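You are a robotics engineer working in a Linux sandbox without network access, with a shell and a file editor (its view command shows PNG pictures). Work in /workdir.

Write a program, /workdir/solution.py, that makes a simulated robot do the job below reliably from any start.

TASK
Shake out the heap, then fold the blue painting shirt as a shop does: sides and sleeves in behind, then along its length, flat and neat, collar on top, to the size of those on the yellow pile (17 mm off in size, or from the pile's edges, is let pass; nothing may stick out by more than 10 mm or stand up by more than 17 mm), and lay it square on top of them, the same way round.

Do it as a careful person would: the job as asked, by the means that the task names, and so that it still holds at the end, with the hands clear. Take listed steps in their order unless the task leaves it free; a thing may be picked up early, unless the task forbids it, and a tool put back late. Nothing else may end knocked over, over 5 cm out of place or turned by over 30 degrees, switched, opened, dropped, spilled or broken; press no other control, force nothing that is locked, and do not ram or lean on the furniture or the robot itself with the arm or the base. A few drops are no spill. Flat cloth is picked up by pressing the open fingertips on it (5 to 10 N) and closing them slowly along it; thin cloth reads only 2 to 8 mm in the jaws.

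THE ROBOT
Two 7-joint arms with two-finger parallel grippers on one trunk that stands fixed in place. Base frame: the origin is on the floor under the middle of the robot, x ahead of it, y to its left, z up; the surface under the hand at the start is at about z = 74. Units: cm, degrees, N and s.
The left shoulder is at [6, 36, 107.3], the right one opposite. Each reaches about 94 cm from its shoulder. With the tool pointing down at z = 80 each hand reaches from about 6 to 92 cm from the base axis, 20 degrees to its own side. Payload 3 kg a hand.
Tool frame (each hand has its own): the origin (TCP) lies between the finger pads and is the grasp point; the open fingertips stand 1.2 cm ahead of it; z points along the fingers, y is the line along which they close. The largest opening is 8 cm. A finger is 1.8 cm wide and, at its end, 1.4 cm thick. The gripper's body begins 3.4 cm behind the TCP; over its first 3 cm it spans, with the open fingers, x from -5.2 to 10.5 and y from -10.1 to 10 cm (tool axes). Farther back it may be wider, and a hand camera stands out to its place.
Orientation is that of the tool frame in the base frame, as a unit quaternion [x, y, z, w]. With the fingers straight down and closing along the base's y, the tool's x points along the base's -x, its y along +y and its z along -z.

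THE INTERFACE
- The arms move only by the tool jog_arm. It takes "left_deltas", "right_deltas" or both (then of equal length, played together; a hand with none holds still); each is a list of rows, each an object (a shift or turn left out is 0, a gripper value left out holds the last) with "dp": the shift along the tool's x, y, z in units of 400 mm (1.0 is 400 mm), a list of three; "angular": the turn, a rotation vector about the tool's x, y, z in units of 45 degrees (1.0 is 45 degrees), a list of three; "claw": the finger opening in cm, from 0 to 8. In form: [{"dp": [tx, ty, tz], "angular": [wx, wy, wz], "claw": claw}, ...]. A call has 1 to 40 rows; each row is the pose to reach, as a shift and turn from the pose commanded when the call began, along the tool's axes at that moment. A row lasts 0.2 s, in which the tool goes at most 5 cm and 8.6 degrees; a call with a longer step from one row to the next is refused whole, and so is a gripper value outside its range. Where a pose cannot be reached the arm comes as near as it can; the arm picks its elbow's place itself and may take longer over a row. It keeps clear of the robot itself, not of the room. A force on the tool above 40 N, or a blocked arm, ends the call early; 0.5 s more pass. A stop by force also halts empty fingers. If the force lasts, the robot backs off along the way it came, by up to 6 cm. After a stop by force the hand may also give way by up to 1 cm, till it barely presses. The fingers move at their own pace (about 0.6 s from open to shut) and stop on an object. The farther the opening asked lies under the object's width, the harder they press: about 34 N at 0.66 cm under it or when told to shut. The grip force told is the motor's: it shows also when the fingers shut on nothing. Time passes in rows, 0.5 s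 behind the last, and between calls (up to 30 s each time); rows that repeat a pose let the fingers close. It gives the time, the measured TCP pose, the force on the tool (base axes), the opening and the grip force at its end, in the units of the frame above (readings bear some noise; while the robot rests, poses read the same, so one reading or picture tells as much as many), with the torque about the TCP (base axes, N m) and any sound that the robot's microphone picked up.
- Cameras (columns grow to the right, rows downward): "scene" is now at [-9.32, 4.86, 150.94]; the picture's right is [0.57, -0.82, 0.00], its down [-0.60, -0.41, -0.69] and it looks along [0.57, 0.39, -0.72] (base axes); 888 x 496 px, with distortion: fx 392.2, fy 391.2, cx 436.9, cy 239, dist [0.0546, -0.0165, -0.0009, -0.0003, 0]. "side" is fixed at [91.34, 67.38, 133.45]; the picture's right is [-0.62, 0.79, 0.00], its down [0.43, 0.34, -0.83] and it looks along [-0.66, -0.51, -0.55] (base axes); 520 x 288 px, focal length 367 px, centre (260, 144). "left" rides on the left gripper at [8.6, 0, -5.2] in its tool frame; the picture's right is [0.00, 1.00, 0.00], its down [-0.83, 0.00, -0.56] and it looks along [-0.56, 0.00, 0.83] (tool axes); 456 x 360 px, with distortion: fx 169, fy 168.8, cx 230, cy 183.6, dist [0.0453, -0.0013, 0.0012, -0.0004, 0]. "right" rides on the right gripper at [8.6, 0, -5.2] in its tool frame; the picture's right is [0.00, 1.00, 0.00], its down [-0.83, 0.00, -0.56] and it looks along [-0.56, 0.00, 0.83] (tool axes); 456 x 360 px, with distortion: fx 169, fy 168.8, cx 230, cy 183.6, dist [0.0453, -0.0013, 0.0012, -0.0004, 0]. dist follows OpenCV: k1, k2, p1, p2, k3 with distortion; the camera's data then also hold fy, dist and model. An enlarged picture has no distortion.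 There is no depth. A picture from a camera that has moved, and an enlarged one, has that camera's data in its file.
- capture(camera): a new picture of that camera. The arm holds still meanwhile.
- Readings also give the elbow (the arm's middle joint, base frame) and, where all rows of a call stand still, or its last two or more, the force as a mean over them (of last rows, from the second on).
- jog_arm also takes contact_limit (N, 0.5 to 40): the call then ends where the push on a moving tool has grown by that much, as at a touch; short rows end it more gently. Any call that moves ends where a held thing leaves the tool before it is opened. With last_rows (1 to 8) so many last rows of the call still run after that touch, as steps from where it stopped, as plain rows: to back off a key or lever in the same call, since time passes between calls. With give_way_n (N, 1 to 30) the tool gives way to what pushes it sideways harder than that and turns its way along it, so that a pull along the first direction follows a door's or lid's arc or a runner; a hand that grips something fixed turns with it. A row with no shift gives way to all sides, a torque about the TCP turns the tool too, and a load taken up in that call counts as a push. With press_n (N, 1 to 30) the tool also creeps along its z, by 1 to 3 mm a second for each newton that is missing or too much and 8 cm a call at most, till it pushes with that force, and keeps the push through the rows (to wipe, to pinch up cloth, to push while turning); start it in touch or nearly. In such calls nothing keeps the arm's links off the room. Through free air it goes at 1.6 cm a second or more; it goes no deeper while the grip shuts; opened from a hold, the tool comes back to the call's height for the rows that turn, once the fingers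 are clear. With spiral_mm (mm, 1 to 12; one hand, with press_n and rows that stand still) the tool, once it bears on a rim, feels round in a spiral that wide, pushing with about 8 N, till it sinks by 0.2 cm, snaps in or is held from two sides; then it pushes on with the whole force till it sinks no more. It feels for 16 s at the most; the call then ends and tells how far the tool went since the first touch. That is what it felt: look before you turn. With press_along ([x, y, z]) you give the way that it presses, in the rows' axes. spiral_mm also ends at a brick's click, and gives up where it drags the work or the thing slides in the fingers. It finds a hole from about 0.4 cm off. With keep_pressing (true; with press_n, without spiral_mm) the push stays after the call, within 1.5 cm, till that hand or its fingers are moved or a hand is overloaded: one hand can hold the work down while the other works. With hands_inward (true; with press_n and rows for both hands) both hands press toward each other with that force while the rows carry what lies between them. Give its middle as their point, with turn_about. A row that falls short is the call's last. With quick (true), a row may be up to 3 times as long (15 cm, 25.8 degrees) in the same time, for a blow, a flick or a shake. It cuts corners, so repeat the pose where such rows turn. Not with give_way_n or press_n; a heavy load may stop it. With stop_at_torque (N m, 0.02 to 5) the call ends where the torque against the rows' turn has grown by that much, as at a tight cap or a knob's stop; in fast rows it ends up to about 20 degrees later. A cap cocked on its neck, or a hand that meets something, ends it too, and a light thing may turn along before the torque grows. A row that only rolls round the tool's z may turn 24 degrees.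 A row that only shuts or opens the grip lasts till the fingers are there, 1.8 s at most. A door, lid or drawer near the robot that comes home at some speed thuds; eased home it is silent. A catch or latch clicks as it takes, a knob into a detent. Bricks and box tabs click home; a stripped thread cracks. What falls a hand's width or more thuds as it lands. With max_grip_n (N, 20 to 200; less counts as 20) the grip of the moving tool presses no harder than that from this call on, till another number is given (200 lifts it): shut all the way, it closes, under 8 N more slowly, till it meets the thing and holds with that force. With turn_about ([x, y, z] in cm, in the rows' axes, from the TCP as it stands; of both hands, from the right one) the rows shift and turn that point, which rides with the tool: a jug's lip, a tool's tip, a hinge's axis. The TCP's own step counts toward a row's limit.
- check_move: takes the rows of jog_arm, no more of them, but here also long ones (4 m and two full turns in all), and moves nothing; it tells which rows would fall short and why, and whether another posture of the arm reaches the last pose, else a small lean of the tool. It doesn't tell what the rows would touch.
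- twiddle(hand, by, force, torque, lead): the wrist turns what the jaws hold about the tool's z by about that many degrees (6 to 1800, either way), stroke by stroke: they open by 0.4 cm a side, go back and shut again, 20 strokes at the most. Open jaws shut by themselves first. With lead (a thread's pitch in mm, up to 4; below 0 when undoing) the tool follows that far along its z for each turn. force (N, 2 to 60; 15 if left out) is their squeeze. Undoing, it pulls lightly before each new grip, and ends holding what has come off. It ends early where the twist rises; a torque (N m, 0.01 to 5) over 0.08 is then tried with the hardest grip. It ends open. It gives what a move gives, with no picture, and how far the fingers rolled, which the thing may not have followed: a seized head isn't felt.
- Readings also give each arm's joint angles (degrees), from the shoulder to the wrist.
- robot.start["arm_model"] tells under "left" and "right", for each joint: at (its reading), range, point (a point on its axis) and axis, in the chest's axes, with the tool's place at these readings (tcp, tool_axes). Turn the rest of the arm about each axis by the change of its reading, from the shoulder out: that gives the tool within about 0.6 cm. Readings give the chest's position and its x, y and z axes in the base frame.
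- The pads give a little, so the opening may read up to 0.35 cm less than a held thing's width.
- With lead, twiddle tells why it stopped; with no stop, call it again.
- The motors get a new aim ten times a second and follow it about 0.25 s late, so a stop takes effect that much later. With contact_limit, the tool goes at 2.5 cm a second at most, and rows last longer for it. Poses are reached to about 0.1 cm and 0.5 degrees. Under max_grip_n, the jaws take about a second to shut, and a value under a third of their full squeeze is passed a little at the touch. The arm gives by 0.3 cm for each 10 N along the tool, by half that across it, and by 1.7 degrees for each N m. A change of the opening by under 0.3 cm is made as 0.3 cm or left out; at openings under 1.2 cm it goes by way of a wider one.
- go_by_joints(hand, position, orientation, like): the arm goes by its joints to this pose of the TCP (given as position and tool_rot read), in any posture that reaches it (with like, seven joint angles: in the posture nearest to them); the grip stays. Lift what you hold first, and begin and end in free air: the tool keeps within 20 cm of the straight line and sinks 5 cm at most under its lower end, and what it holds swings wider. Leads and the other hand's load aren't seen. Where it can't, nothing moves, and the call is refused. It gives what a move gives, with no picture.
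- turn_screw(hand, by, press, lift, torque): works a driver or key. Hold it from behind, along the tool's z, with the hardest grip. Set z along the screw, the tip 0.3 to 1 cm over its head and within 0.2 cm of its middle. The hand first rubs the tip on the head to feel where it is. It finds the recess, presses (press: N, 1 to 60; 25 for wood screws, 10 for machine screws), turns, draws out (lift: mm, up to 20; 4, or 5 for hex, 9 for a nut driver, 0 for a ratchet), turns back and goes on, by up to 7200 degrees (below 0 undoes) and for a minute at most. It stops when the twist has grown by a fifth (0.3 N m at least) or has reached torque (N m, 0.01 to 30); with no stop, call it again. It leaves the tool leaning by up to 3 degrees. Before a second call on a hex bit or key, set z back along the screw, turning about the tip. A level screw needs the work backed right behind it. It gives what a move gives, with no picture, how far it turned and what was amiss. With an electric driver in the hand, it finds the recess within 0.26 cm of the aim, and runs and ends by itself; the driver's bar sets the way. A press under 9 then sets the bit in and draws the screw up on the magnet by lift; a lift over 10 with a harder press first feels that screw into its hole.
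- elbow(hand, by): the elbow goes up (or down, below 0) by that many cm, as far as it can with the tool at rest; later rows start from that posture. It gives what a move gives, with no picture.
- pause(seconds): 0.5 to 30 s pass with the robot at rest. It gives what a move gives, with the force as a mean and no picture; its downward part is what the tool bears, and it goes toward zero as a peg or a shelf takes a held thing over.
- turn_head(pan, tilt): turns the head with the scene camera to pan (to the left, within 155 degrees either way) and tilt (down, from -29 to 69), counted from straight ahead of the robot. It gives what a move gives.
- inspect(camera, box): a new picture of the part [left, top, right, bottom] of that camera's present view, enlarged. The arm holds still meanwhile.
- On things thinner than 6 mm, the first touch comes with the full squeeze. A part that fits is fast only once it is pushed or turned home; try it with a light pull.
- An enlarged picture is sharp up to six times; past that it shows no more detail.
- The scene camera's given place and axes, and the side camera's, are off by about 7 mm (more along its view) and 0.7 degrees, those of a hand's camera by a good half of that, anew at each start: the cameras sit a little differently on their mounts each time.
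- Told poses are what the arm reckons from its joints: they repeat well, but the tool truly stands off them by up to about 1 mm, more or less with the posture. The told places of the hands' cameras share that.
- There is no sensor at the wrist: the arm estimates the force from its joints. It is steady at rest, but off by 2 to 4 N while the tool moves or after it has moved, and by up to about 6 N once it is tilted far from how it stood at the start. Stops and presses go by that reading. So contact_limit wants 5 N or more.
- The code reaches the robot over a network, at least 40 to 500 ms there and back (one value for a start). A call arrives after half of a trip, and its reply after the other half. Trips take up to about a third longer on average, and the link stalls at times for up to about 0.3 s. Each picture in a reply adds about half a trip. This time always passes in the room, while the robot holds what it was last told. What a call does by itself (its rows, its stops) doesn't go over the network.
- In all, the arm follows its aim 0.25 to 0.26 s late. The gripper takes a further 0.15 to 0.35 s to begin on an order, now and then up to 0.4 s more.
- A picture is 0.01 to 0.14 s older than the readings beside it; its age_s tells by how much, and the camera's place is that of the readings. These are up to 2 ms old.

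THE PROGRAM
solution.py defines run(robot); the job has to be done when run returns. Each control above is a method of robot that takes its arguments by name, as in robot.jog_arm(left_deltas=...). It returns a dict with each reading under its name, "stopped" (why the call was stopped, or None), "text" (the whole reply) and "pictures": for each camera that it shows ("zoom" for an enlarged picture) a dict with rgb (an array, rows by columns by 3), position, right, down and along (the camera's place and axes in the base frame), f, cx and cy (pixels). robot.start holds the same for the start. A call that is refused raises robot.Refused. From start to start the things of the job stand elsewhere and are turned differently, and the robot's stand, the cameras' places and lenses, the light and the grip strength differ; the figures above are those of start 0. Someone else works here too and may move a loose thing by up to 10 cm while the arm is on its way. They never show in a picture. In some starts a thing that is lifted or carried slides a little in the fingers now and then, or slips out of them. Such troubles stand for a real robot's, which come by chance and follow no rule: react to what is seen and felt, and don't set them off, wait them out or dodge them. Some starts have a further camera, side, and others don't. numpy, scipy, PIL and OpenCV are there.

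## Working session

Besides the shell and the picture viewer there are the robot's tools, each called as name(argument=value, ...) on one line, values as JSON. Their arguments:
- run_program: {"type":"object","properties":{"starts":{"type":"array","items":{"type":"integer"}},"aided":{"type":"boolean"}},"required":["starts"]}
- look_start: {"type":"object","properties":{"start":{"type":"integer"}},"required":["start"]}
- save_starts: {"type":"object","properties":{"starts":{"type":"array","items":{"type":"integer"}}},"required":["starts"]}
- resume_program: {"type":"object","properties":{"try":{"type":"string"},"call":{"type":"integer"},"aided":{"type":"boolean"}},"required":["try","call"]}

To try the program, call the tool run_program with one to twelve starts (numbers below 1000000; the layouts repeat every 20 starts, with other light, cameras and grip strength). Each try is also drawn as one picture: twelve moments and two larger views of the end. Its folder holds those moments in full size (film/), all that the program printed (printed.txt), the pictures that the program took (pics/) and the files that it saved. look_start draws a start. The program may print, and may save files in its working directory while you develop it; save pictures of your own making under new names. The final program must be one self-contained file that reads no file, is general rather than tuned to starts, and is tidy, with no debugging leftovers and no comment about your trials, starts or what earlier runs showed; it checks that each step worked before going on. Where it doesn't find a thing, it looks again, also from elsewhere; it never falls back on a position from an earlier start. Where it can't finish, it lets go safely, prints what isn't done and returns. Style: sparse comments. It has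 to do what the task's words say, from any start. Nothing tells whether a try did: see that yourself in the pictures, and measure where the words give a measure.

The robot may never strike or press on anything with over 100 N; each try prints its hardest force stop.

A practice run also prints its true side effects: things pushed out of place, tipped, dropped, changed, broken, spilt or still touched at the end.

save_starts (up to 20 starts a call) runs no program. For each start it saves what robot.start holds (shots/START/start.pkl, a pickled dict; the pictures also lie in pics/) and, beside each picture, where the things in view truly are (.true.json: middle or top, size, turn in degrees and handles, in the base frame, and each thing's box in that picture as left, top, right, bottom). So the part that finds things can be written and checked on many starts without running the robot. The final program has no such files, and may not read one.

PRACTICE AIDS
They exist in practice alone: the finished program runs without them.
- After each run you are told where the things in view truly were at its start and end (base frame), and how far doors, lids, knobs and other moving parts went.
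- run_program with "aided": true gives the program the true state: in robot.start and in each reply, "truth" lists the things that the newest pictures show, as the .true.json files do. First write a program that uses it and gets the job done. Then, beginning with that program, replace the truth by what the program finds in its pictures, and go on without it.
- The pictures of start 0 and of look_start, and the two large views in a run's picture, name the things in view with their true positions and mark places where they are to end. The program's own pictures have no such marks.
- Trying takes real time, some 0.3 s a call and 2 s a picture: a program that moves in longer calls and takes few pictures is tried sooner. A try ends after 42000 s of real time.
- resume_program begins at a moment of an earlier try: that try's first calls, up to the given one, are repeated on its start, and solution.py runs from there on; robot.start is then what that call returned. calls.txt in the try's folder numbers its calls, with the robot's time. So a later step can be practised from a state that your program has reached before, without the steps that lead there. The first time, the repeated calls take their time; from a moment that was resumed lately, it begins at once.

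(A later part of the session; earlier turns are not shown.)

```bash
cd /workdir; sed -n 780,1101p solution.py
```

```text
        """Where the collar is to lie: as far as the right hand gets, or where it can take its shoulder again."""
        spot = np.array([self.front + 36, np.clip(self.pile.hull[:, 0, 1].max() + 4, 22, 28)])
        while spot[0] > self.front + 19.5 and (norm(spot - SHOULDER['right'][:2]) > (85.7 if far else 81)
                                               or not (far or self.grips('right', spot + (3, 2.5), 88, 4, 6))):
            spot[0] -= 0.25
        return spot + (5, 12)

    def lay_by_shoulders(self, collar, most, far):
        """Shakes the shirt by its shoulders and draws it out over the table's edge."""
        right, left, span = collar.holds(most)
        rest = self.descend(self.shoulder_plans(collar, most))
        self.arms.pinch(HANDS, 9)
        self.arms.move(*rest, holding=HANDS)
        self.arms.shake(HANDS, 10, 2)
        end = self.collar_site(far) + collar.local(right)
        start = np.array([self.front - 5.5, end[1] + 2.5])
        way = 87 + np.clip(heading(collar.local(left) - collar.local(right)) - 90, -5, 5)
        course = ((start, 45), (start, 31), (start + (end - start) * 0.65, 9), (end, 1.8))
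        self.arms.move(*(dict(self.shoulder_hold(span, point, height, way, 12), step=4) for point, height in course),
                       holding=HANDS)
        self.arms.release(HANDS, rise=5)

    def lies_flat(self, shirt, collar):
        """Whether the shirt lies face up at its full width, with both sleeves out and its collar ahead."""
        if not collar or abs(near(collar.facing, 0)) > 30 or not shirt.face_up():
            return False
        up, across = ((shirt.outline - collar.middle) @ axes_of(heading(collar.middle - shirt.centre)).T).T
        waist = min(25, collar.middle[0] - self.front - 2)
        body, sleeves = across[np.abs(up + waist) < 1], across[up > -20]
        return len(body) > 1 and 27.5 < np.ptp(body) < 35 and min(sleeves.max(), -sleeves.min()) > 15

    def is_smooth(self, shirt, collar):
        """Whether few creases cross the part that will show; each new beginning lets more of them pass."""
        creases = shirt.creases()
        local = collar.local(creases[creases[:, 0] > self.front + 1])
        return ((np.abs(local[:, 1]) < 12.5) & (norm(local) > 8.5)).sum() * CELL ** 2 < 32 + 12 * self.restarts

    def lay_out(self):
        """Works from any state to a shirt that lies flat, with all of it on the table."""
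        laid, lays, tugged = None, 0, False
        while self.in_time():
            shirt = self.see_shirt(WORK_AREA - (0, 4 * bool(lays)))
            collar = find_collar(shirt, 16 if lays else 7)
            if collar and lays and shirt.face_up():
                collar.face_up = True
            flat = lays > 0 and self.lies_flat(shirt, collar)
            if flat and shirt.points[:, 0].min() > self.front + 1:
                return
            smooth = flat and (tugged or self.is_smooth(shirt, collar))
            # At first the right shoulder lies in pleats, and is clear only next to the collar.
            most = 9 if lays else 4.3
            try:
                if not lays and self.setbacks < 4 and self.is_folded(shirt):
                    laid = self.unfold(shirt)
                elif lays < (2 if smooth else 4) and self.setbacks < 2 and self.shoulder_plans(collar, most):
                    self.lay_by_shoulders(collar, most, far=lays > 0 and collar.holds(most)[2] > 19)
                    laid, lays = None, lays + 1
                elif smooth and collar.middle[0] < self.front + 50 and self.setbacks < 4:
                    distance = max(self.front + 2 * self.pile.length + 1.5 - collar.middle[0], 4)
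                    self.tug('left', collar.back - 1.5 * unit(collar.facing), distance * unit(0))
                    tugged = True
                else:
                    self.restarts += lays > 0
                    tips, lays, tugged = self.next_tips(shirt, collar, laid), 0, False
                    if len(tips) == 2:
                        laid = *self.spread(shirt, *tips), laid[2] + 1 if laid else 1
                    else:
                        laid = self.trail(shirt, *tips)
                self.setbacks = 0
            except Setback as setback:
                self.recover(setback)
        raise Setback('the shirt could not be laid out')

    def tug(self, hand, point, shift):
        """Draws the cloth along the table by one point."""
        yaw = -90 if hand == 'left' else 90
        self.descend(({hand: grip}, []) for grip in self.grips(hand, point, yaw, 4))
        self.arms.pinch([hand], 9)
        self.arms.move(*({hand: self.carry(hand, point + part * shift, TABLE + height, yaw), 'step': 2.5}
                         for part, height in ((0.2, 1.5), (0.8, 1.5), (1, 0.7))), holding=[hand])
        self.arms.release([hand], rise=6)

    # ---- folding

    def fold_behind(self, shirt, line, twin, side, heights, swings, goal=None):
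        """Lifts the shirt along a line from hem to shoulder and lays it again with the outer part under it.

        The line is pulled to the length of its twin on the other side, which draws a pleat out of it.
        """
        way = heading(line[1] - line[0])
        along, inward = unit(way), unit(way - 90 * side)
        hem, shoulder = (shirt.rim(np.mean(line, axis=0), sign * along) - 1.5 * sign * along for sign in (-1, 1))
        length = norm(shoulder - hem)
        pleat = np.clip(norm(shirt.rim(twin, along) - shirt.rim(twin, -along)) - 3.5 - length, 0, 4)
        end, end_way = goal or (hem - 0.8 * inward, way)
        back, heights, swings = unit(end_way - 90 * side), np.array(heights), np.array(swings)

        def hold(point, way, lifts, swings, tension, twist, lean, roll=0):
            span = length + pleat + tension
            right = point + (2.2 + swings[0]) * back
            left = point + span * unit(way) + (1.7 + swings[1]) * back
            left += (right - left) * (1 - span / np.hypot(norm(left - right), lifts[1] - lifts[0]))
            return {'right': self.carry('right', right, TABLE + lifts[0], way + twist,
                                        lean * unit(way + twist) + roll * back),
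                    'left': self.carry('left', left, TABLE + lifts[1], way)}

        def plans():
            creep = 2.2 * inward * (side < 0)
            rights = [shifted(grip, -creep) for grip in self.grips('right', hem + creep, way, 5, 8, (0, 15, 30))[:3]]
            lefts = self.grips('left', shoulder, way, 4, 0, (0, -15))[:1]
            for right, left, roll in product(rights, lefts, (15, 15 - 30 * side)):
                hand = right[3] - way, norm(right[4:6])
                yield {'right': right, 'left': left}, [
                    hold(hem, way, (3, 3), (0.5, 0.5), 0.4 - pleat, *hand),
                    hold((hem + end) / 2, (way + end_way) / 2, 0.75 * heights, swings / 2, 0.9, *hand),
                    hold(end, end_way, heights, swings, 1.1, *hand, roll),
                    dict(hold(end, end_way, (4, 5), (6, 7), 1.1, *hand, roll), step=3),
                    dict(hold(end, end_way, (1.3, 1.4), (0.3, 0.3), 1.1, *hand), step=2),
                    hold(end, end_way, (1.2, 1.3), (0, 0), 0.2, *hand)]

        rest = self.descend(plans())
        self.arms.pinch(HANDS, 10, creep=inward)
        self.arms.move(*rest, holding=HANDS)
        self.arms.release(HANDS, -2.7 * back, 3.5)

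    def strip_site(self):
        """Hem corner and direction for the first folded edge: clear of the pile, and near the right arm."""
        pile, sites = self.pile, []
        for way, y in product(range(0, 16, 2), np.arange(20, 32, 0.25)):
            along, across = unit(way), unit(way + 90)
            corner = np.array([self.front + 2.2 + pile.width * along[1], y])
            # The hand that lets go of the shoulder needs more room than the cloth.
            if all(pile.distance(corner + a * along) > (4.4 if 38 <= a <= 42 else 1.5) for a in range(0, 46, 2)):
                hem, middle = (norm(corner + a * along + b * across - SHOULDER['right'][:2])
                               for a, b in ((2, pile.width - 1.5), (pile.length - 2, 2)))
                sites.append((max(hem - 3, middle), way, corner))
        if not sites:
            raise Setback('there is no room beside the pile')
        _, way, corner = min(sites, key=lambda site: site[0])
        return corner, way

    def fold_first_side(self):
        """Folds the right side behind; returns the hem corner and direction of the folded edge."""
        shirt = self.see_shirt(WORK_AREA - (0, 4))
        collar = find_collar(shirt, 20)
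        if not self.lies_flat(shirt, collar):
            raise Setback('the shirt does not lie flat')
        width = self.pile.width - SPREAD
        way = heading(collar.middle - shirt.centre)
        corners = [shirt.farthest(unit(way + turn)) for turn in (135, -135)]
        hem = np.mean(corners, axis=0)
        if norm(corners[0] - corners[1]) < 1.4 * self.pile.width or norm(collar.middle - hem) < 1.75 * self.pile.length:
            raise Setback('the hem does not lie flat')
        aside = (width / 2 - 0.3) * unit(heading(collar.middle - hem) - 90)
        corner, site = self.strip_site()
        self.fold_behind(shirt, [hem + aside, collar.middle + aside], (hem + collar.middle) / 2 - aside, -1,
                         (14, 23), (18, 25), (corner + 1.5 * unit(site), site))
        return corner, site

    def fold_second_side(self, corner, site):
        """Folds the left side behind; returns the middle and direction of the strip."""
        shirt = self.see_shirt(corner + 23 * unit(site) + 12 * unit(site + 90))
        width = self.pile.width - SPREAD
        point, facing = shirt.side(site - 90)
        along, across = unit(facing + 90), -unit(facing)
        if np.percentile((shirt.points - point) @ across, 0.2) < -1:
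            raise Setback('the first side is not folded in')
        point = point + along * ((shirt.centre - point) @ along)
        if np.ptp(shirt.outline @ across) > self.pile.width + 1:
            line = [point - 20 * along + (width + 0.2) * across, point + 20 * along + (width - 0.2) * across]
            self.fold_behind(shirt, line, point + 1.5 * across, 1, (13, 18), (13, 15))
        return point + width / 2 * across, facing + 90

    def measure_strip(self, middle, way):
        """The middles of the line for the last fold and of the hem; the strip's direction, width and bend."""
        shirt = self.see_shirt(middle)
        (a, facing_a), (b, facing_b) = shirt.side(way - 90), shirt.side(way + 90)
        way = (facing_a + facing_b) / 2
        along, across = unit(way), unit(way + 90)
        local = (shirt.outline - (a + b) / 2) @ axes_of(way).T
        length, width = np.ptp(local, axis=0)
        if not -3.2 < width - self.pile.width < 0.6 or length < 1.45 * self.pile.length or not shirt.face_up():
            raise Setback('the sides are not folded to the size of the pile')
        middle = (a + b) / 2 + (local[:, 0].max() - self.pile.length - 0.6) * along
        a, b = shirt.rim(middle, -across), shirt.rim(middle, across)
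        middle = (a + b) / 2
        top = shirt.points[(shirt.points - middle) @ along > self.pile.length / 2]
        bend = np.clip(heading(top.mean(0) - middle) - way, -4, 4)
        return middle, shirt.rim(middle, -along), way, norm(b - a), bend

    def lay_on_pile(self, middle, way):
        """Lifts the strip by its middle and lays it on the pile with the lower half under the collar's half."""
        self.see_pile()
        middle, hem, way, width, bend = self.measure_strip(middle, way)
        pile, reach = self.pile, max(width / 2 - 4, 4.5)
        fold, facing = pile.at(-pile.length / 2, -0.3), pile.facing - bend
        ahead = unit(facing)

        def hold(point, height, way, right, twist, lean, apart):
            across = unit(way + 90)
            return {'right': self.carry('right', point - (right + 0.2) * across, height, way + 90 + twist,
                                        apart[0] * across + lean * unit(way)),
                    'left': self.carry('left', point + (reach + 0.2) * across, height, way - 90,
                                       -apart[1] * across + lean * unit(way))}

        def plans():
            rights = [(offset, grip) for offset in (reach, reach + 0.8) for grip in self.grips(
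                'right', middle - offset * unit(way + 90), way + 90, 7.2, 15, (0, -10, 10))[:2]]
            for (offset, right), (lean, last) in product(rights, ((25, 35), (25, 22), (15, 10))):
                twist, tilt = right[3] - way - 90, norm(right[4:6])
                apart = (tilt, np.clip(34 - tilt, 8, 24))
                rest = [hold(middle, TABLE + 5, way, offset, twist, 0, apart),
                        hold(middle, pile.top + 25, way, offset, twist, lean / 2, (17, 17))]
                for place, height, tip, step in ((pile.length, 25, lean, 4), (pile.length + 1.3, 21, lean, 3),
                                                 (pile.length / 2 - 3, 6.5, lean, 3), (3, 1.1, last, 2)):
                    key = hold(fold + place * ahead, pile.top + height, facing, offset, twist / 2, tip, (17, 17))
                    rest.append(dict(key, step=step))
                for left in self.grips('left', middle + reach * unit(way + 90), way - 90, 7.2, apart[1])[:1]:
                    yield {'right': right, 'left': left}, rest

        try:
            rest = self.descend(plans())
        except OutOfReach:
            # Drawn nearer, the strip is in reach at the next go.
            self.tug('right', hem + max(2, self.front + 4 - hem[0]) * unit(way), -5.5 * unit(way))
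            raise
        self.arms.pinch(HANDS, 10)
        self.arms.move(*rest[:3], holding=HANDS)
        self.arms.move(*rest[3:], holding=HANDS)
        held = dict(self.arms.pose)
        self.arms.move(*({hand: shifted(held[hand], -back * ahead, up, 3) for hand in HANDS}
                         for back, up in ((0, 0.5), (1.5, 1), (3, 2), (4, 9))))

    def pat(self, places, across):
        """Presses the ridges of the folded shirt down, along one side and back along the other."""
        keys = []
        for place in [(along, across) for along in places] + [(along, -across) for along in places[::-1]]:
            pose = self.carry('left', self.pile.at(*place), self.pile.top + 0.9, self.pile.facing)
            keys += [{'left': shifted(pose, up=up, opening=3)} for up in (4, 0, 0, 4)]
        self.arms.move({'left': shifted(keys[0]['left'], up=5)}, *keys)

    def check_result(self, slack=0.0):
        pile = self.pile
        picture = self.look(pile.centre, 36)
        shirt = find_cloth(picture, 'blue', self.front, pile.top + 1.5)
        if not shirt or not shirt.face_up() or self.pile_moved(picture, 2):
            raise Setback('the shirt does not lie face up on the pile')
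        points = (GRID[ndi.binary_opening(shirt.plain)] - pile.centre) @ axes_of(pile.facing).T
        beyond = np.array([points.max(0), -points.min(0)]) - (pile.length / 2, pile.width / 2)
        if np.abs(beyond).max() > 1.5 + slack or np.abs(beyond.sum(0)).max() > 1.5 + slack:
            raise Setback('the folded shirt does not match the pile')
        if largest_step(points) > 1 + slack:
            raise Setback('a layer sticks out of the folded shirt')

    # ---- the whole

    def put_down(self, held):
        """Lowers what the hands hold on the free part of the table."""
        pose = dict(self.arms.pose)
        way = np.array([52, 27 if 'right' in held else 45]) - pose[held[-1]][:2]
        aside = {'left': np.array([55., 66, 105, 0, 0, 0, 8]), 'right': PARK}
        free = {hand: key for hand, key in self.withdraw().items() if hand not in held}
        raised = {hand: shifted(pose[hand], up=3) for hand in held}
        self.arms.move({**free, **raised}, {**aside, **raised},
                       *({hand: self.carry(hand, pose[hand][:2] + way * part, TABLE + height, pose[hand][3])
                          for hand in held} for part, height in ((0.4, 48), (1, 44), (1, 8))), exact=False)

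    def let_go(self):
        held = [hand for hand in HANDS if self.arms.holds(hand)]
        if any(self.arms.pose[hand][2] > self.surface(self.arms.pose[hand]) + 6 for hand in held):
            with suppress(Setback):
                self.put_down(held)
        low = [hand for hand, pose in self.arms.pose.items() if pose[6] == 0 or pose[2] < self.surface(pose, 5) + 6]
        with suppress(Setback):
            self.arms.release(low)

    def in_time(self, needed=0):
        return self.arms.state['time_s'] + needed < TIME_LIMIT and self.setbacks < 12

    def recover(self, setback):
        print(f'Trying again, as {setback}.')
        self.setbacks += 1
        self.let_go()

    def insist(self, step, *arguments):
        """Takes a step up to three times; every step begins with a fresh look."""
        for _ in range(2):
            try:
                return step(*arguments)
            except Setback as setback:
                self.recover(setback)
        return step(*arguments)

    def work(self):
        while True:
            try:
                self.lay_out()
                edge = self.insist(self.fold_first_side)
                strip = self.insist(self.fold_second_side, *edge)
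                self.insist(self.lay_on_pile, *strip)
                self.check_result(slack=0.7)
                self.pat((6, 2, -2, -8), 5.3)
                self.pat((4, 0, -5), -4.4)
                return self.check_result()
            except Setback as setback:
                if not self.in_time(TIME_TO_REFOLD):
                    raise
                self.recover(setback)
                self.setbacks = min(self.setbacks, 1)


def run(robot):
    job = Job(robot)
    try:
        job.insist(job.survey)
        job.work()
        print('The folded shirt lies on the pile.')
    except (Setback, robot.Refused) as trouble:
        print(f'Not done: {trouble}.')
        job.let_go()
        with suppress(Setback):
            job.arms.move(job.withdraw())
```

```bash
cd /workdir; cat src/fc.py; cat src/keep.sh; ls runs/036_start115 runs/036_start115/pics runs/036_start115/film; cat runs/036_start115/printed.txt; ls keep
```

```text
"""End states of clean runs: python3 fc.py runs..."""
from v import *
import pickle,re,json
g={}; exec(open('/tmp/clean.py').read(),g); unit,axes_of,GRID=g['unit'],g['axes_of'],g['GRID']
def zooms(r): return sorted(int(f[:3]) for f in os.listdir(f'/workdir/runs/{r}/pics') if f.endswith('zoom.png'))
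def job(r):
    k=int(r.split('start')[1])%20
    class Rb: start=pickle.load(open(f'/workdir/shots/{k}/start.pkl','rb'))
    j=g['Job'](Rb); pic=lambda n:{k:(np.array(v) if isinstance(v,list) else v) for k,v in P(r,n).items()}; Z=zooms(r)
    turned,straight=pic(Z[0]),pic(Z[1])
    heaps=[g['find_cloth'](p,'blue',g['find_table_front'](straight),76) for p in (turned,straight)]
    j.camera_error=np.linalg.solve(np.array([straight['right'],straight['down']])[:,:2].T,(heaps[0].centre-heaps[1].centre)/2)
    j.front=g['find_table_front'](j.corrected(straight)); return j,Z,lambda n:j.corrected(pic(n))
def packet(r,j,pic,np_,n,s=14):
    p=g['Pile'](g['find_cloth'](pic(np_),'yellow',j.front,76.05),78.05); k=22.9/p.length
    f=g['find_cloth'](pic(n),'blue',j.front,79.55); ax=axes_of(p.facing); loc=(f.outline-p.centre)@ax.T*k
    pts=(GRID[ndi.binary_opening(f.plain)]-p.centre)@ax.T
    b=np.array([loc.max(0),-loc.min(0)])-(11.45,9.45)
    box=(p.centre[0]-16,p.centre[0]+16,p.centre[1]-16,p.centre[1]+16); im=ortho(pic(n),79.55,*box,s=s,grid=False)
    C=np.array([p.at(a*11.45/k,c*9.45/k) for a,c in((1,1),(1,-1),(-1,-1),(-1,1))])
    cv2.polylines(im,[np.c_[(box[3]-C[:,1])*s,(box[1]-C[:,0])*s].astype(np.int32)],True,(255,0,255))
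    try: turn=(f.side(p.facing-90)[1]+f.side(p.facing+90)[1])/2-p.facing
    except Exception: turn=np.nan
    print(r,n,'size %.1f x %.1f'%tuple(np.ptp(loc,axis=0)),'beyond collar %.1f fold %.1f left %.1f right %.1f'%(b[0,0],b[1,0],b[0,1],b[1,1]),'step %.1f turn %.1f'%(g['largest_step'](pts),turn),'| pile %.1f x %.1f'%(p.length,p.width))
    return im
if __name__=='__main__':
    ims=[];lab=[]
    for r in sys.argv[1:]:
        j,Z,pic=job(r); ims.append(packet(r,j,pic,Z[-4],Z[-1])); lab.append(r)
    montage(ims,4,labels=lab)
#!/bin/bash
for r in "$@"; do mkdir -p /workdir/keep/$r; cp -r /workdir/runs/$r/pics /workdir/keep/$r/kept; done
runs/036_start115:
calls.txt
film
film.png
pics
printed.txt
solution.py

runs/036_start115/film:
00_0s.png
01_19s.png
02_32s.png
03_54s.png
04_75s.png
05_101s.png
06_120s.png
07_143s.png
08_182s.png
09_219s.png
10_251s.png
11_295s.png

runs/036_start115/pics:
000_left.json
000_left.png
000_right.json
000_right.png
000_scene.json
000_scene.png
000_side.json
000_side.png
005_zoom.json
005_zoom.png
010_zoom.json
010_zoom.png
011_left.json
011_left.png
014_zoom.json
014_zoom.png
020_zoom.json
020_zoom.png
035_zoom.json
035_zoom.png
050_zoom.json
050_zoom.png
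064_zoom.json
064_zoom.png
075_zoom.json
075_zoom.png
084_zoom.json
084_zoom.png
086_zoom.json
086_zoom.png
095_zoom.json
095_zoom.png
103_zoom.json
103_zoom.png
105_zoom.json
105_zoom.png
115_zoom.json
115_zoom.png
121_zoom.json
121_zoom.png
The folded shirt lies on the pile.
031_start21
031_start26
031_start33
031_start57
032_start27
032_start40
032_start48
032_start77
033_start41
033_start58
033_start60
033_start68
034_start61
034_start80
034_start88
034_start97
035_start63
035_start65
035_start73
035_start78
036_start104
036_start105
036_start106
036_start107
036_start108
036_start109
036_start110
036_start111
036_start112
036_start113
036_start114
036_start115
```

```bash
cd /workdir; ls shots/0 shots/0/pics; cat shots/0/pics/000_scene.true.json; echo; cat src/z_dev.py; cat src/y_all.py; cat src/fin.py; cat src/t25.py; cat src/build.sh
```

```text
shots/0:
pics
start.pkl

shots/0/pics:
000_left.json
000_left.png
000_left.true.json
000_right.json
000_right.png
000_right.true.json
000_scene.json
000_scene.png
000_scene.true.json
000_side.json
000_side.png
000_side.true.json
{"time_s": 0.0, "things": [{"name": "blue painting shirt", "centre": [56.6, 37.7, 77.0], "corners": [[47.1, 39.5, 74.3], [58.0, 28.9, 74.9], [67.4, 37.6, 75.1], [52.6, 49.1, 74.8]], "top_z": 83.8, "own_corners": [[63.7, 38.5, 74.2], [58.2, 37.9, 74.1], [53.0, 47.9, 74.1], [62.6, 30.2, 74.1]], "lies_open": 0.2, "neck": [48.0, 40.4, 74.4], "box": [433, 214, 519, 267]}, {"name": "folded yellow painting shirt", "centre": [59.2, 10.1, 77.1], "size": [18.9, 22.9, 2.1], "yaw": -67.0, "tilt": 0, "foot_top_z": [76.1, 78.2], "box": [545, 243, 627, 322]}, {"name": "folded yellow painting shirt", "centre": [60.0, 10.8, 75.0], "size": [18.9, 22.9, 2.1], "yaw": -70.0, "tilt": 0, "foot_top_z": [73.8, 76.2], "box":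 [541, 248, 619, 326]}, {"name": "orange paint pan", "centre": [54.0, -19.5, 74.7], "size": [2.0, 3.2, 1.5], "yaw": -89.0, "tilt": 0, "foot_top_z": [74.0, 75.5], "box": [708, 356, 725, 377]}]}


# ================================================================ dev epilogue
import sys as _sys, time as _time, pickle as _pickle, traceback as _tb
_T0 = _time.time()
_plain_run = run


def _where():
    f, names = _sys._getframe(2), []
    while f:
        if f.f_code.co_name not in ('run', 'work', 'jog', 'move', '<genexpr>', '<listcomp>', 'call', '<module>', 'stage', 'reaches', 'insist', 'lay_out') and f.f_globals is globals():
            names.append(f.f_code.co_name)
        f = f.f_back
    return '/'.join(names[::-1])


class Logged:
    def __init__(self, robot):
        self.r, self.start, self.Refused, self.n = robot, robot.start, robot.Refused, 0

    def __getattr__(self, name):
        def call(**kw):
            tag = _where()
            reply = getattr(self.r, name)(**kw)
            self.n += 1
            if name == 'check_move':
                if 'every row' not in reply['text']:
                    print(f'  #{self.n} CHECK {tag}: ' + reply['text'].replace('\n', ' ')[:260])
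                return reply
            if name in ('capture', 'inspect'):
                print(f'  #{self.n} {name} {kw.get("camera")} {tag}')
                for t in reply.get('truth') or []:
                    if 'blue painting' in t['name']:
                        print('     truth', *(f'{k}={t.get(k)}'.replace(' ', '') for k in ('corners', 'own_corners', 'neck', 'top_z')))
                        break
                return reply
            s = f'#{self.n} t={reply["time_s"]:.1f} r={_time.time() - _T0:.0f} {tag if name == "jog_arm" else name}'
            for h in HANDS:
                s += ' | %s %s w%.2f F%s q%s' % (h[0], np.round(reply[h + '_position'], 1).tolist(), reply[h + '_grip_width'],
                                                 np.round(reply[h + '_contact_force']).astype(int).tolist(),
                                                 np.round(reply[h + '_joint angles']).astype(int)[[2, 4, 5]].tolist())
            print(s.replace(', ', ','), reply['stopped'] or '', flush=True)
            for where, cameras in SNAP.items():
                if name == 'jog_arm' and tag.endswith(where):
                    for camera in cameras:
                        self.r.capture(camera=camera)
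                        self.n += 1
                        print(f'  #{self.n} snap {camera}')
            return reply
        return call


def run(robot):
    try:
        stage(Logged(robot))
    except Exception:
        print(_tb.format_exc())


def sideviews(job):
    """Low oblique views of the finished pile."""
    pile = job.pile
    for way in (pile.facing - 90, pile.facing):
        target = np.r_[pile.centre, pile.top]
        for yaw in (way,):
            pose = np.r_[0, 0, 0, yaw, 35 * unit(yaw), 8].astype(float)
            axes = attitude(pose)
            pose[:3] = target - 30 * axes.apply([-0.56, 0, 0.83]) - axes.apply(HAND_CAMERA)
            pose[2] = max(pose[2], pile.top + 9)
            key = {'left': pose}
            if job.arms.reaches([key]):
                job.arms.move(key, exact=False)
                job.robot.inspect(camera='left', box=[128, 90, 332, 250])


def stereo(job, centre, top):
    for side in (-1, 1):
        pose = np.r_[centre + (1, 6 * side), top + 30, 0, -15, 0, 8].astype(float)
        pose[:3] -= attitude(pose).apply(HAND_CAMERA)
        job.arms.move(job.withdraw(), {'left': pose, 'right': PARK}, exact=False)
        job.robot.inspect(camera='left', box=[125 - 32 * side, 35, 335 - 32 * side, 205])

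SNAP = {'spread/shake': ['scene'], 'lay_by_shoulders/shake': ['scene'], 'lay_on_pile': ['scene']}
TIME_LIMIT = 600
FORCE = []
_find_collar = find_collar


def find_collar(shape, misfit):
    best = _find_collar(shape, misfit)
    loose = _find_collar(shape, 30)
    print('   area %.0f' % (shape.mask.sum() * CELL ** 2), 'spots', count_spots(shape.plain), 'collar', best and round(best.misfit, 1), 'loose',
          loose and (round(loose.misfit, 1), bool(loose.face_up), [len(s) / 4 for s in loose.shoulders], np.round(loose.middle).tolist(), round(loose.facing)))
    return best


_check_result, _pat, _largest_step = Job.check_result, Job.pat, largest_step


def check_result(self):
    pile = self.pile
    shirt = find_cloth(self.look(pile.centre, 36), 'blue', self.front, pile.top + 1.5)
    if shirt:
        points = (GRID[ndi.binary_opening(shirt.plain)] - pile.centre) @ axes_of(pile.facing).T
        print('   beyond', (np.array([points.max(0), -points.min(0)]) - (pile.length / 2, pile.width / 2)).round(1).tolist(), 'step %.1f' % largest_step(points))


def pat(self, places, across):
    if across < 0:
        check_result(self)
    _pat(self, places, across)


def final_check(self, slack=0):
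    check_result(self)
    _check_result(self, slack)
    if not slack:
        print('   beyond: accepted')
        if FORCE:
            FORCE.pop()
            stereo(self, self.pile.centre, self.pile.top + 2)
            raise Setback('this is a forced refold')


Job.check_result, Job.pat = final_check, pat


def stage(robot):
    global Job
    plain = Job
    jobs = []
    Job = lambda robot: jobs.append(plain(robot)) or jobs[0]
    _plain_run(robot)
    job = jobs[0]
    p = job.pile
    print('front', job.front, 'err', job.camera_error, 'pile', p.centre, p.facing, p.length, p.width, p.top)
    if p.distance(job.arms.pose['left']) < 12:
        stereo(job, p.centre, p.top + 2)


_is_smooth = Job.is_smooth


def is_smooth(self, shirt, collar):
    creases = shirt.creases()
    local = collar.local(creases[creases[:, 0] > self.front + 1])
    print('   creases %.0f' % (((np.abs(local[:, 1]) < 12.5) & (norm(local) > 8.5)).sum() * CELL ** 2))
    return _is_smooth(self, shirt, collar)


Job.is_smooth = is_smooth
SNAP = {}
"""Final packets: python3 fin.py runs..."""
from seq import *
ims=[];lab=[]
for r in sys.argv[1:]:
    E=looks(r); res=[e for e in E if '_result' in e[1]]; st=[e for e in E if 'stereo' in e[1]]; k=int(r.split('start')[1])%20
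    if not res: continue
    ms=[e for e in E if 'measure_strip' in e[1]][-1]
    ims.append(draw(r,ms,box=(32,84,2,54),s=9)); lab.append(r+' strip')
    for e in (res[0],res[-1]): ims.append(onpile(r,e[0],s=14)); lab.append(f'p{e[0]}')
    if st:
        im,H=hmap(P(r,st[0][0]),P(r,st[1][0]),PL[k]['centre'],78,83); ims.append(im); lab.append('med %.1f p99 %.1f'%(np.median(H),np.percentile(H,99)))
    else: ims.append(ims[-1]*0); lab.append('')
montage(ims,4,labels=lab)
from pol import *
from piles import P as PL
unit=g['unit']; axes_of=g['axes_of']; GRID=g['GRID']; from scipy import ndimage as ndi
for r in sys.argv[1:]:
    j,E,pic=job_of(r); txt=open(f'/workdir/runs/{r}/printed.txt').read(); top=float(re.findall(r'front .* (\S+)\n',txt)[-1]) if 'front ' in txt else 78
    src=open(f'/workdir/runs/{r}/solution.py').read(); G={}; exec(src,G)
    e0=[e for e in E if 'see_pile/look' in e[1]][0]
    sh0=g['find_cloth'](pic(e0[0]),'yellow',j.front,top-2); p0=g['Pile'](sh0,top); old=G['Pile'](G['find_cloth'](pic(e0[0]),'yellow',j.front,top-2),top)
    aim=old.width-G['SPREAD']
    ms=[e for e in E if 'measure_strip' in e[1]]; rs=[e for e in E if '_result' in e[1]]
    if not rs: print(r,'pile %.1f x %.1f'%(p0.width,p0.length)); continue
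    m=[e for e in ms if e[0]<rs[0][0]][-1]; nxt=[e for e in ms if e[0]>rs[0][0]]; rr=[e for e in rs if not nxt or e[0]<nxt[0][0]][-1]
    sh=g['find_cloth'](pic(m[0]),'blue',j.front); way=(sh.side(-90)[1]+sh.side(90)[1])/2; loc=sh.outline@axes_of(way).T; loc[:,0]-=loc[:,0].max()
    W=lambda loc,a:np.ptp(loc[np.abs(loc[:,0]-a)<1,1])
    ep=[e for e in E if 'see_pile/look' in e[1] and e[0]<m[0]][-1]; p=g['Pile'](g['find_cloth'](pic(ep[0]),'yellow',j.front,top-2),top)
    f=g['find_cloth'](pic(rr[0]),'blue',j.front,top+1.5); fl=(f.outline-p.centre)@axes_of(p.facing).T
    k=22.9/p0.length
    print(r[-7:],'top %.1f pile %.1f x %.1f aim %.1f'%(top,p0.width,p0.length,aim),'| strip',*['%.1f'%W(loc,a) for a in(-5,-12,-22,-32,-39)],'ptp %.1f'%np.ptp(loc[:,1]),'| packet',*['%.1f'%W(fl,a) for a in (7,0,-8)],'ptp %.1f L %.1f'%(np.ptp(fl[:,1]),np.ptp(fl[:,0])),'scaled %.1f %.1f'%(np.ptp(fl[:,1])*k,np.ptp(fl[:,0])*k), 'mid %.1f %.1f'%tuple((fl.max(0)+fl.min(0))/2), re.findall(r'truth.*',txt)[-1:] and '')
#!/bin/bash
cd /workdir/src; cat a_head.py b_vision.py c_motion.py d_job.py "$@" > /workdir/solution.py
cat a_head.py b_vision.py c_motion.py d_job.py > /tmp/clean.py
```

```bash
cd /workdir; ls runs | tr '\n' ' '; echo; grep -l "top_z" runs/*/printed.txt | tr '\n' ' '; echo; for f in $(grep -l "top_z" runs/*/printed.txt | tail -14); do echo "== $f"; grep "top_z" $f | tail -3 | cut -c1-330; done; ls dev | head -50
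```

```text
002_start0 003_start0 003_start1 003_start10 003_start11 003_start2 003_start3 003_start4 003_start5 003_start6 003_start7 003_start8 003_start9 004_start9 005_start9 006_start9 007_start9 008_start9 009_start9 010_start9 011_start9 012_start9 013_start9 014_start9 015_start9 016_start9 017_start9 018_start9 019_start9 020_start9 021_start9 022_start9 023_start0 023_start1 023_start2 023_start4 024_start0 024_start1 024_start13 024_start6 025_start12 025_start14 025_start15 025_start17 026_start16 026_start18 026_start19 026_start3 027_start3 028_start0 028_start18 028_start19 028_start3 029_start0 030_start20 030_start28 030_start37 030_start38 031_start21 031_start26 031_start33 031_start57 032_start27 032_start40 032_start48 032_start77 033_start41 033_start58 033_start60 033_start68 034_start61 034_start80 034_start88 034_start97 035_start63 035_start65 035_start73 035_start78 036_start104 036_start105 036_start106 036_start107 036_start108 036_start109 036_start110 036_start111 036_start112 036_start113 036_start114 036_start115 
runs/002_start0/printed.txt runs/003_start0/printed.txt runs/003_start1/printed.txt runs/003_start10/printed.txt runs/003_start11/printed.txt runs/003_start2/printed.txt runs/003_start3/printed.txt runs/003_start4/printed.txt runs/003_start5/printed.txt runs/003_start6/printed.txt runs/003_start7/printed.txt runs/003_start8/printed.txt runs/003_start9/printed.txt runs/015_start9/printed.txt runs/016_start9/printed.txt runs/017_start9/printed.txt runs/018_start9/printed.txt runs/019_start9/printed.txt runs/020_start9/printed.txt runs/021_start9/printed.txt runs/022_start9/printed.txt runs/023_start0/printed.txt runs/023_start1/printed.txt runs/023_start2/printed.txt runs/023_start4/printed.txt runs/024_start0/printed.txt runs/024_start1/printed.txt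 runs/024_start13/printed.txt runs/024_start6/printed.txt runs/025_start12/printed.txt runs/025_start14/printed.txt runs/025_start15/printed.txt runs/025_start17/printed.txt runs/026_start16/printed.txt runs/026_start18/printed.txt runs/026_start19/printed.txt runs/026_start3/printed.txt runs/028_start0/printed.txt runs/028_start18/printed.txt runs/028_start19/printed.txt runs/028_start3/printed.txt runs/029_start0/printed.txt runs/030_start20/printed.txt runs/030_start28/printed.txt runs/030_start37/printed.txt runs/030_start38/printed.txt runs/031_start21/printed.txt runs/031_start26/printed.txt runs/031_start33/printed.txt runs/031_start57/printed.txt runs/032_start27/printed.txt runs/032_start40/printed.txt runs/032_start48/printed.txt runs/032_start77/printed.txt 
== runs/028_start3/printed.txt
     truth corners=[[52.7,15.3,80.0],[53.2,0.2,78.4],[74.3,0.2,78.6],[74.7,17.6,79.2]] own_corners=[[69.1,9.1,78.4],[70.3,4.4,78.5],[68.4,12.7,80.0],[69.8,3.5,79.6]] neck=[75.1,8.9,78.3] top_z=81.5
     truth corners=[[52.7,15.3,80.0],[53.2,0.2,78.4],[74.3,0.2,78.6],[74.7,17.6,79.2]] own_corners=[[69.1,9.1,78.4],[70.3,4.4,78.5],[68.4,12.7,80.0],[69.8,3.5,79.6]] neck=[75.1,8.9,78.3] top_z=81.5
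     truth corners=[[52.7,15.3,80.0],[53.2,0.2,78.4],[74.3,0.2,78.6],[74.7,17.6,79.2]] own_corners=[[69.1,9.1,78.4],[70.3,4.4,78.5],[68.4,12.7,80.0],[69.8,3.5,79.6]] neck=[75.1,8.9,78.3] top_z=81.5
== runs/029_start0/printed.txt
     truth corners=[[38.9,69.6,75.2],[42.0,22.0,76.2],[61.4,35.4,74.3],[67.5,57.6,74.6]] own_corners=[[40.6,70.5,75.2],[60.6,50.6,75.9],[42.7,21.5,75.3],[67.5,56.5,74.7]] neck=[56.6,32.7,74.2] top_z=77.0
     truth corners=[[38.9,69.6,75.2],[42.0,22.0,76.2],[61.4,35.4,74.3],[67.5,57.6,74.6]] own_corners=[[40.6,70.5,75.2],[60.6,50.6,75.9],[42.7,21.5,75.3],[67.5,56.5,74.7]] neck=[56.6,32.7,74.2] top_z=77.0
     truth corners=[[28.9,52.3,60.9],[46.5,20.3,74.2],[61.0,33.5,74.2],[55.0,57.7,75.1]] own_corners=[[31.4,51.2,61.6],[30.8,36.7,59.5],[47.2,21.0,75.3],[49.1,59.3,74.3]] neck=[59.9,39.0,74.2] top_z=77.4
== runs/030_start20/printed.txt
     truth corners=[[46.0,13.0,79.0],[52.4,-2.1,79.8],[71.7,5.1,78.9],[65.4,22.7,78.8]] own_corners=[[61.9,16.6,79.3],[66.5,9.0,78.5],[62.3,14.3,79.2],[66.5,9.6,79.4]] neck=[68.6,14.8,78.3] top_z=80.9
     truth corners=[[46.0,13.0,79.0],[52.4,-2.1,79.8],[71.7,5.1,78.9],[65.4,22.7,78.8]] own_corners=[[61.9,16.6,79.3],[66.5,9.0,78.5],[62.3,14.3,79.2],[66.5,9.6,79.4]] neck=[68.6,14.8,78.3] top_z=80.9
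     truth corners=[[46.0,13.0,79.0],[52.4,-2.1,79.8],[71.7,5.1,78.9],[65.4,22.7,78.8]] own_corners=[[61.9,16.6,79.3],[66.5,9.0,78.5],[62.3,14.3,79.2],[66.5,9.6,79.4]] neck=[68.6,14.8,78.3] top_z=80.9
== runs/030_start28/printed.txt
     truth corners=[[44.1,4.6,78.6],[63.9,-3.0,78.8],[68.9,16.9,77.9],[49.9,20.7,79.9]] own_corners=[[67.0,11.9,78.6],[61.5,1.9,78.9],[64.1,11.2,78.6],[62.6,4.6,79.1]] neck=[67.5,6.2,78.3] top_z=81.0
     truth corners=[[44.1,4.6,78.6],[63.9,-3.0,78.8],[68.9,16.9,77.9],[49.9,20.7,79.9]] own_corners=[[67.0,11.9,78.6],[61.5,1.9,78.9],[64.1,11.2,78.6],[62.6,4.6,79.1]] neck=[67.5,6.2,78.3] top_z=81.0
     truth corners=[[44.1,4.6,78.6],[63.9,-3.0,78.8],[68.9,16.9,77.9],[49.9,20.7,79.9]] own_corners=[[67.0,11.9,78.6],[61.5,1.9,78.9],[64.1,11.2,78.6],[62.6,4.6,79.1]] neck=[67.5,6.2,78.3] top_z=81.0
== runs/030_start37/printed.txt
     truth corners=[[46.1,45.4,75.8],[58.5,35.0,74.2],[63.0,46.5,75.3],[55.7,52.2,77.2]] own_corners=[[51.9,48.2,74.2],[56.6,47.4,74.2],[59.5,35.6,74.4],[58.6,49.0,77.3]] neck=[58.6,41.9,80.7] top_z=84.7
     truth corners=[[40.2,22.7,76.8],[44.8,24.8,75.7],[53.8,60.4,74.6],[47.8,63.3,74.2]] own_corners=[[45.0,49.4,74.3],[44.2,32.2,74.2],[47.2,32.8,74.1],[50.7,64.0,74.3]] neck=[57.5,44.0,74.5] top_z=78.2
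     truth corners=[[42.9,41.8,75.9],[58.5,37.7,76.0],[62.3,54.8,74.9],[49.1,56.0,76.4]] own_corners=[[46.0,52.2,74.8],[53.6,53.3,74.5],[61.2,55.1,75.2],[53.0,47.4,81.1]] neck=[58.6,43.6,74.5] top_z=83.3
== runs/030_start38/printed.txt
     truth corners=[[49.1,1.6,79.7],[67.5,-3.7,79.9],[71.5,16.4,78.1],[51.7,18.4,79.8]] own_corners=[[69.3,10.4,78.9],[65.9,0.9,78.6],[66.4,7.9,78.6],[64.6,1.9,80.1]] neck=[71.2,6.5,78.3] top_z=81.0
     truth corners=[[49.1,1.6,79.7],[67.5,-3.7,79.9],[71.5,16.4,78.1],[51.7,18.4,79.8]] own_corners=[[69.3,10.4,78.9],[65.9,0.9,78.6],[66.4,7.9,78.6],[64.6,1.9,80.1]] neck=[71.2,6.5,78.3] top_z=81.0
     truth corners=[[49.1,1.6,79.7],[67.5,-3.7,79.9],[71.5,16.4,78.1],[51.7,18.4,79.8]] own_corners=[[69.3,10.4,78.9],[65.9,0.9,78.6],[66.4,7.9,78.6],[64.6,1.9,80.1]] neck=[71.2,6.5,78.3] top_z=81.0
== runs/031_start21/printed.txt
     truth corners=[[55.9,0.3,78.8],[76.7,-2.7,78.8],[77.7,17.5,77.8],[57.0,17.4,79.7]] own_corners=[[75.4,14.2,78.6],[72.5,3.8,78.7],[71.1,10.5,79.0],[73.0,5.1,79.0]] neck=[78.3,7.8,78.3] top_z=80.7
     truth corners=[[55.9,0.3,78.8],[76.7,-2.7,78.8],[77.7,17.5,77.8],[57.0,17.4,79.7]] own_corners=[[75.4,14.2,78.6],[72.5,3.8,78.7],[71.1,10.5,79.0],[73.0,5.1,79.0]] neck=[78.3,7.8,78.3] top_z=80.7
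     truth corners=[[55.9,0.3,78.8],[76.7,-2.7,78.8],[77.7,17.5,77.8],[57.0,17.4,79.7]] own_corners=[[75.4,14.2,78.6],[72.5,3.8,78.7],[71.1,10.5,79.0],[73.0,5.1,79.0]] neck=[78.3,7.8,78.3] top_z=80.7
== runs/031_start26/printed.txt
     truth corners=[[38.9,-3.6,79.3],[58.0,-8.9,79.6],[62.9,8.8,79.4],[42.5,12.2,79.4]] own_corners=[[57.0,5.7,78.6],[56.8,-2.6,78.4],[55.2,2.9,78.5],[56.7,-3.3,79.2]] neck=[61.3,0.2,78.3] top_z=81.7
     truth corners=[[38.9,-3.6,79.3],[58.0,-8.9,79.6],[62.9,8.8,79.4],[42.5,12.2,79.4]] own_corners=[[57.0,5.7,78.6],[56.8,-2.6,78.4],[55.2,2.9,78.5],[56.7,-3.3,79.2]] neck=[61.3,0.2,78.3] top_z=81.7
     truth corners=[[38.9,-3.6,79.3],[58.0,-8.9,79.6],[62.9,8.8,79.4],[42.5,12.2,79.4]] own_corners=[[57.0,5.7,78.6],[56.8,-2.6,78.4],[55.2,2.9,78.5],[56.7,-3.3,79.2]] neck=[61.3,0.2,78.3] top_z=81.7
== runs/031_start33/printed.txt
     truth corners=[[53.2,5.3,78.9],[73.6,-3.7,79.8],[80.2,11.4,78.4],[60.6,19.6,80.1]] own_corners=[[74.3,9.8,78.8],[68.6,-2.2,78.7],[69.3,7.0,78.5],[70.3,0.7,78.9]] neck=[76.9,3.4,78.2] top_z=81.1
     truth corners=[[53.2,5.3,78.9],[73.6,-3.7,79.8],[80.2,11.4,78.4],[60.6,19.6,80.1]] own_corners=[[74.3,9.8,78.8],[68.6,-2.2,78.7],[69.3,7.0,78.5],[70.3,0.7,78.9]] neck=[76.9,3.4,78.2] top_z=81.1
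     truth corners=[[53.2,5.3,78.9],[73.6,-3.7,79.8],[80.2,11.4,78.4],[60.6,19.6,80.1]] own_corners=[[74.3,9.8,78.8],[68.6,-2.2,78.7],[69.3,7.0,78.5],[70.3,0.7,78.9]] neck=[76.9,3.4,78.2] top_z=81.1
== runs/031_start57/printed.txt
     truth corners=[[38.7,70.6,76.2],[38.9,26.2,74.4],[62.5,35.0,74.2],[57.0,69.2,74.9]] own_corners=[[61.3,34.8,74.2],[41.3,24.9,75.2],[58.3,48.3,76.3],[55.7,69.6,74.1]] neck=[42.6,67.9,76.2] top_z=77.5
     truth corners=[[39.8,23.0,74.2],[43.0,22.9,75.2],[56.4,67.2,74.8],[46.1,70.4,75.4]] own_corners=[[40.9,22.9,74.2],[41.6,40.9,74.5],[54.7,67.3,74.1],[58.5,49.5,75.1]] neck=[57.7,60.1,74.9] top_z=78.3
     truth corners=[[37.7,70.1,76.5],[39.2,22.3,75.1],[64.3,40.7,74.2],[47.8,70.9,74.6]] own_corners=[[38.7,23.8,75.0],[59.7,40.2,74.4],[46.8,71.1,74.7],[64.2,41.7,74.3]] neck=[50.9,63.6,74.5] top_z=76.8
== runs/032_start27/printed.txt
     truth corners=[[50.8,6.5,79.5],[51.9,-10.3,79.2],[72.9,-8.5,79.8],[71.4,9.1,78.5]] own_corners=[[67.5,3.9,78.8],[66.3,-2.8,78.7],[65.3,3.0,79.0],[67.4,-5.7,79.7]] neck=[72.4,0.4,78.3] top_z=81.4
     truth corners=[[50.8,6.5,79.5],[51.9,-10.3,79.2],[72.9,-8.5,79.8],[71.4,9.1,78.5]] own_corners=[[67.5,3.9,78.8],[66.3,-2.8,78.7],[65.3,3.0,79.0],[67.4,-5.7,79.7]] neck=[72.4,0.4,78.3] top_z=81.4
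     truth corners=[[50.8,6.5,79.5],[51.9,-10.3,79.2],[72.9,-8.5,79.8],[71.4,9.1,78.5]] own_corners=[[67.5,3.9,78.8],[66.3,-2.8,78.7],[65.3,3.0,79.0],[67.4,-5.7,79.7]] neck=[72.4,0.4,78.3] top_z=81.4
== runs/032_start40/printed.txt
     truth corners=[[38.2,31.2,74.4],[74.3,24.2,74.2],[76.5,54.2,74.2],[42.1,58.4,75.1]] own_corners=[[42.3,57.4,75.4],[38.4,31.3,75.5],[64.5,22.5,74.4],[68.5,60.1,74.4]] neck=[80.2,38.8,74.2] top_z=76.6
     truth corners=[[38.2,31.2,74.4],[74.3,24.2,74.2],[76.5,54.2,74.2],[42.1,58.4,75.1]] own_corners=[[42.3,57.4,75.4],[38.4,31.3,75.5],[64.5,22.5,74.4],[68.5,60.1,74.4]] neck=[80.2,38.8,74.2] top_z=76.6
     truth corners=[[38.5,31.8,75.3],[74.6,24.7,74.1],[76.5,54.2,74.2],[42.1,58.4,75.1]] own_corners=[[42.3,57.4,75.4],[38.5,31.8,75.3],[66.9,21.5,74.3],[68.5,60.1,74.4]] neck=[80.4,38.8,74.2] top_z=76.6
== runs/032_start48/printed.txt
     truth corners=[[38.4,72.1,74.5],[36.3,25.6,75.2],[56.7,31.6,76.1],[69.4,61.2,74.5]] own_corners=[[55.2,53.7,74.4],[39.5,70.3,74.3],[69.6,60.0,74.6],[37.3,26.1,74.1]] neck=[59.5,36.2,74.8] top_z=76.6
     truth corners=[[36.6,37.1,74.5],[42.7,27.0,75.0],[67.0,64.8,76.3],[53.9,69.2,74.6]] own_corners=[[61.2,68.9,74.2],[53.3,58.8,75.8],[40.6,27.3,74.5],[52.5,68.7,74.4]] neck=[38.7,52.3,74.6] top_z=78.5
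     truth corners=[[36.6,37.1,74.5],[42.7,27.0,75.0],[67.0,64.8,76.3],[53.9,69.2,74.6]] own_corners=[[61.2,68.9,74.2],[53.3,58.8,75.8],[40.6,27.3,74.5],[52.5,68.7,74.4]] neck=[38.7,52.3,74.6] top_z=78.5
== runs/032_start77/printed.txt
     truth corners=[[37.9,21.0,75.4],[59.6,24.7,74.2],[67.8,55.9,74.6],[40.6,63.1,75.5]] own_corners=[[44.9,65.9,75.1],[59.6,39.0,74.1],[43.0,23.1,76.5],[68.1,54.8,74.8]] neck=[61.2,30.0,74.4] top_z=77.4
     truth corners=[[31.4,53.1,62.7],[32.6,24.7,63.6],[64.6,30.6,74.2],[54.7,60.7,74.6]] own_corners=[[31.4,53.1,62.7],[32.5,25.5,61.6],[49.4,17.4,74.2],[55.7,60.1,74.6]] neck=[63.0,35.8,74.6] top_z=76.4
     truth corners=[[32.3,55.9,71.6],[32.5,26.4,71.2],[66.0,23.9,74.1],[64.3,60.8,74.2]] own_corners=[[32.3,55.9,71.6],[33.0,26.1,69.9],[59.5,18.8,74.2],[64.3,60.8,74.2]] neck=[71.2,36.8,74.4] top_z=77.6
chain.py
e1.py
e2.py
faces.pkl
kin.py
lay_search.py
lib0.py
lib1.py
lib2.py
lib3.py
m0.jpg
m1.jpg
m17.jpg
m2.jpg
m3.jpg
m5.jpg
m6.jpg
m7.jpg
m9.jpg
m_left.jpg
m_right.jpg
m_scene.jpg
mock.py
piles.py
r1.py
r2.py
r3.py
r4.py
r5.py
r6.py
r7.py
r8.py
src_025
src_026
src_028
src_030
src_031
src_032
src_033
src_036
sur
t.py
tone.py
v.jpg
v1.jpg
vis.py
```

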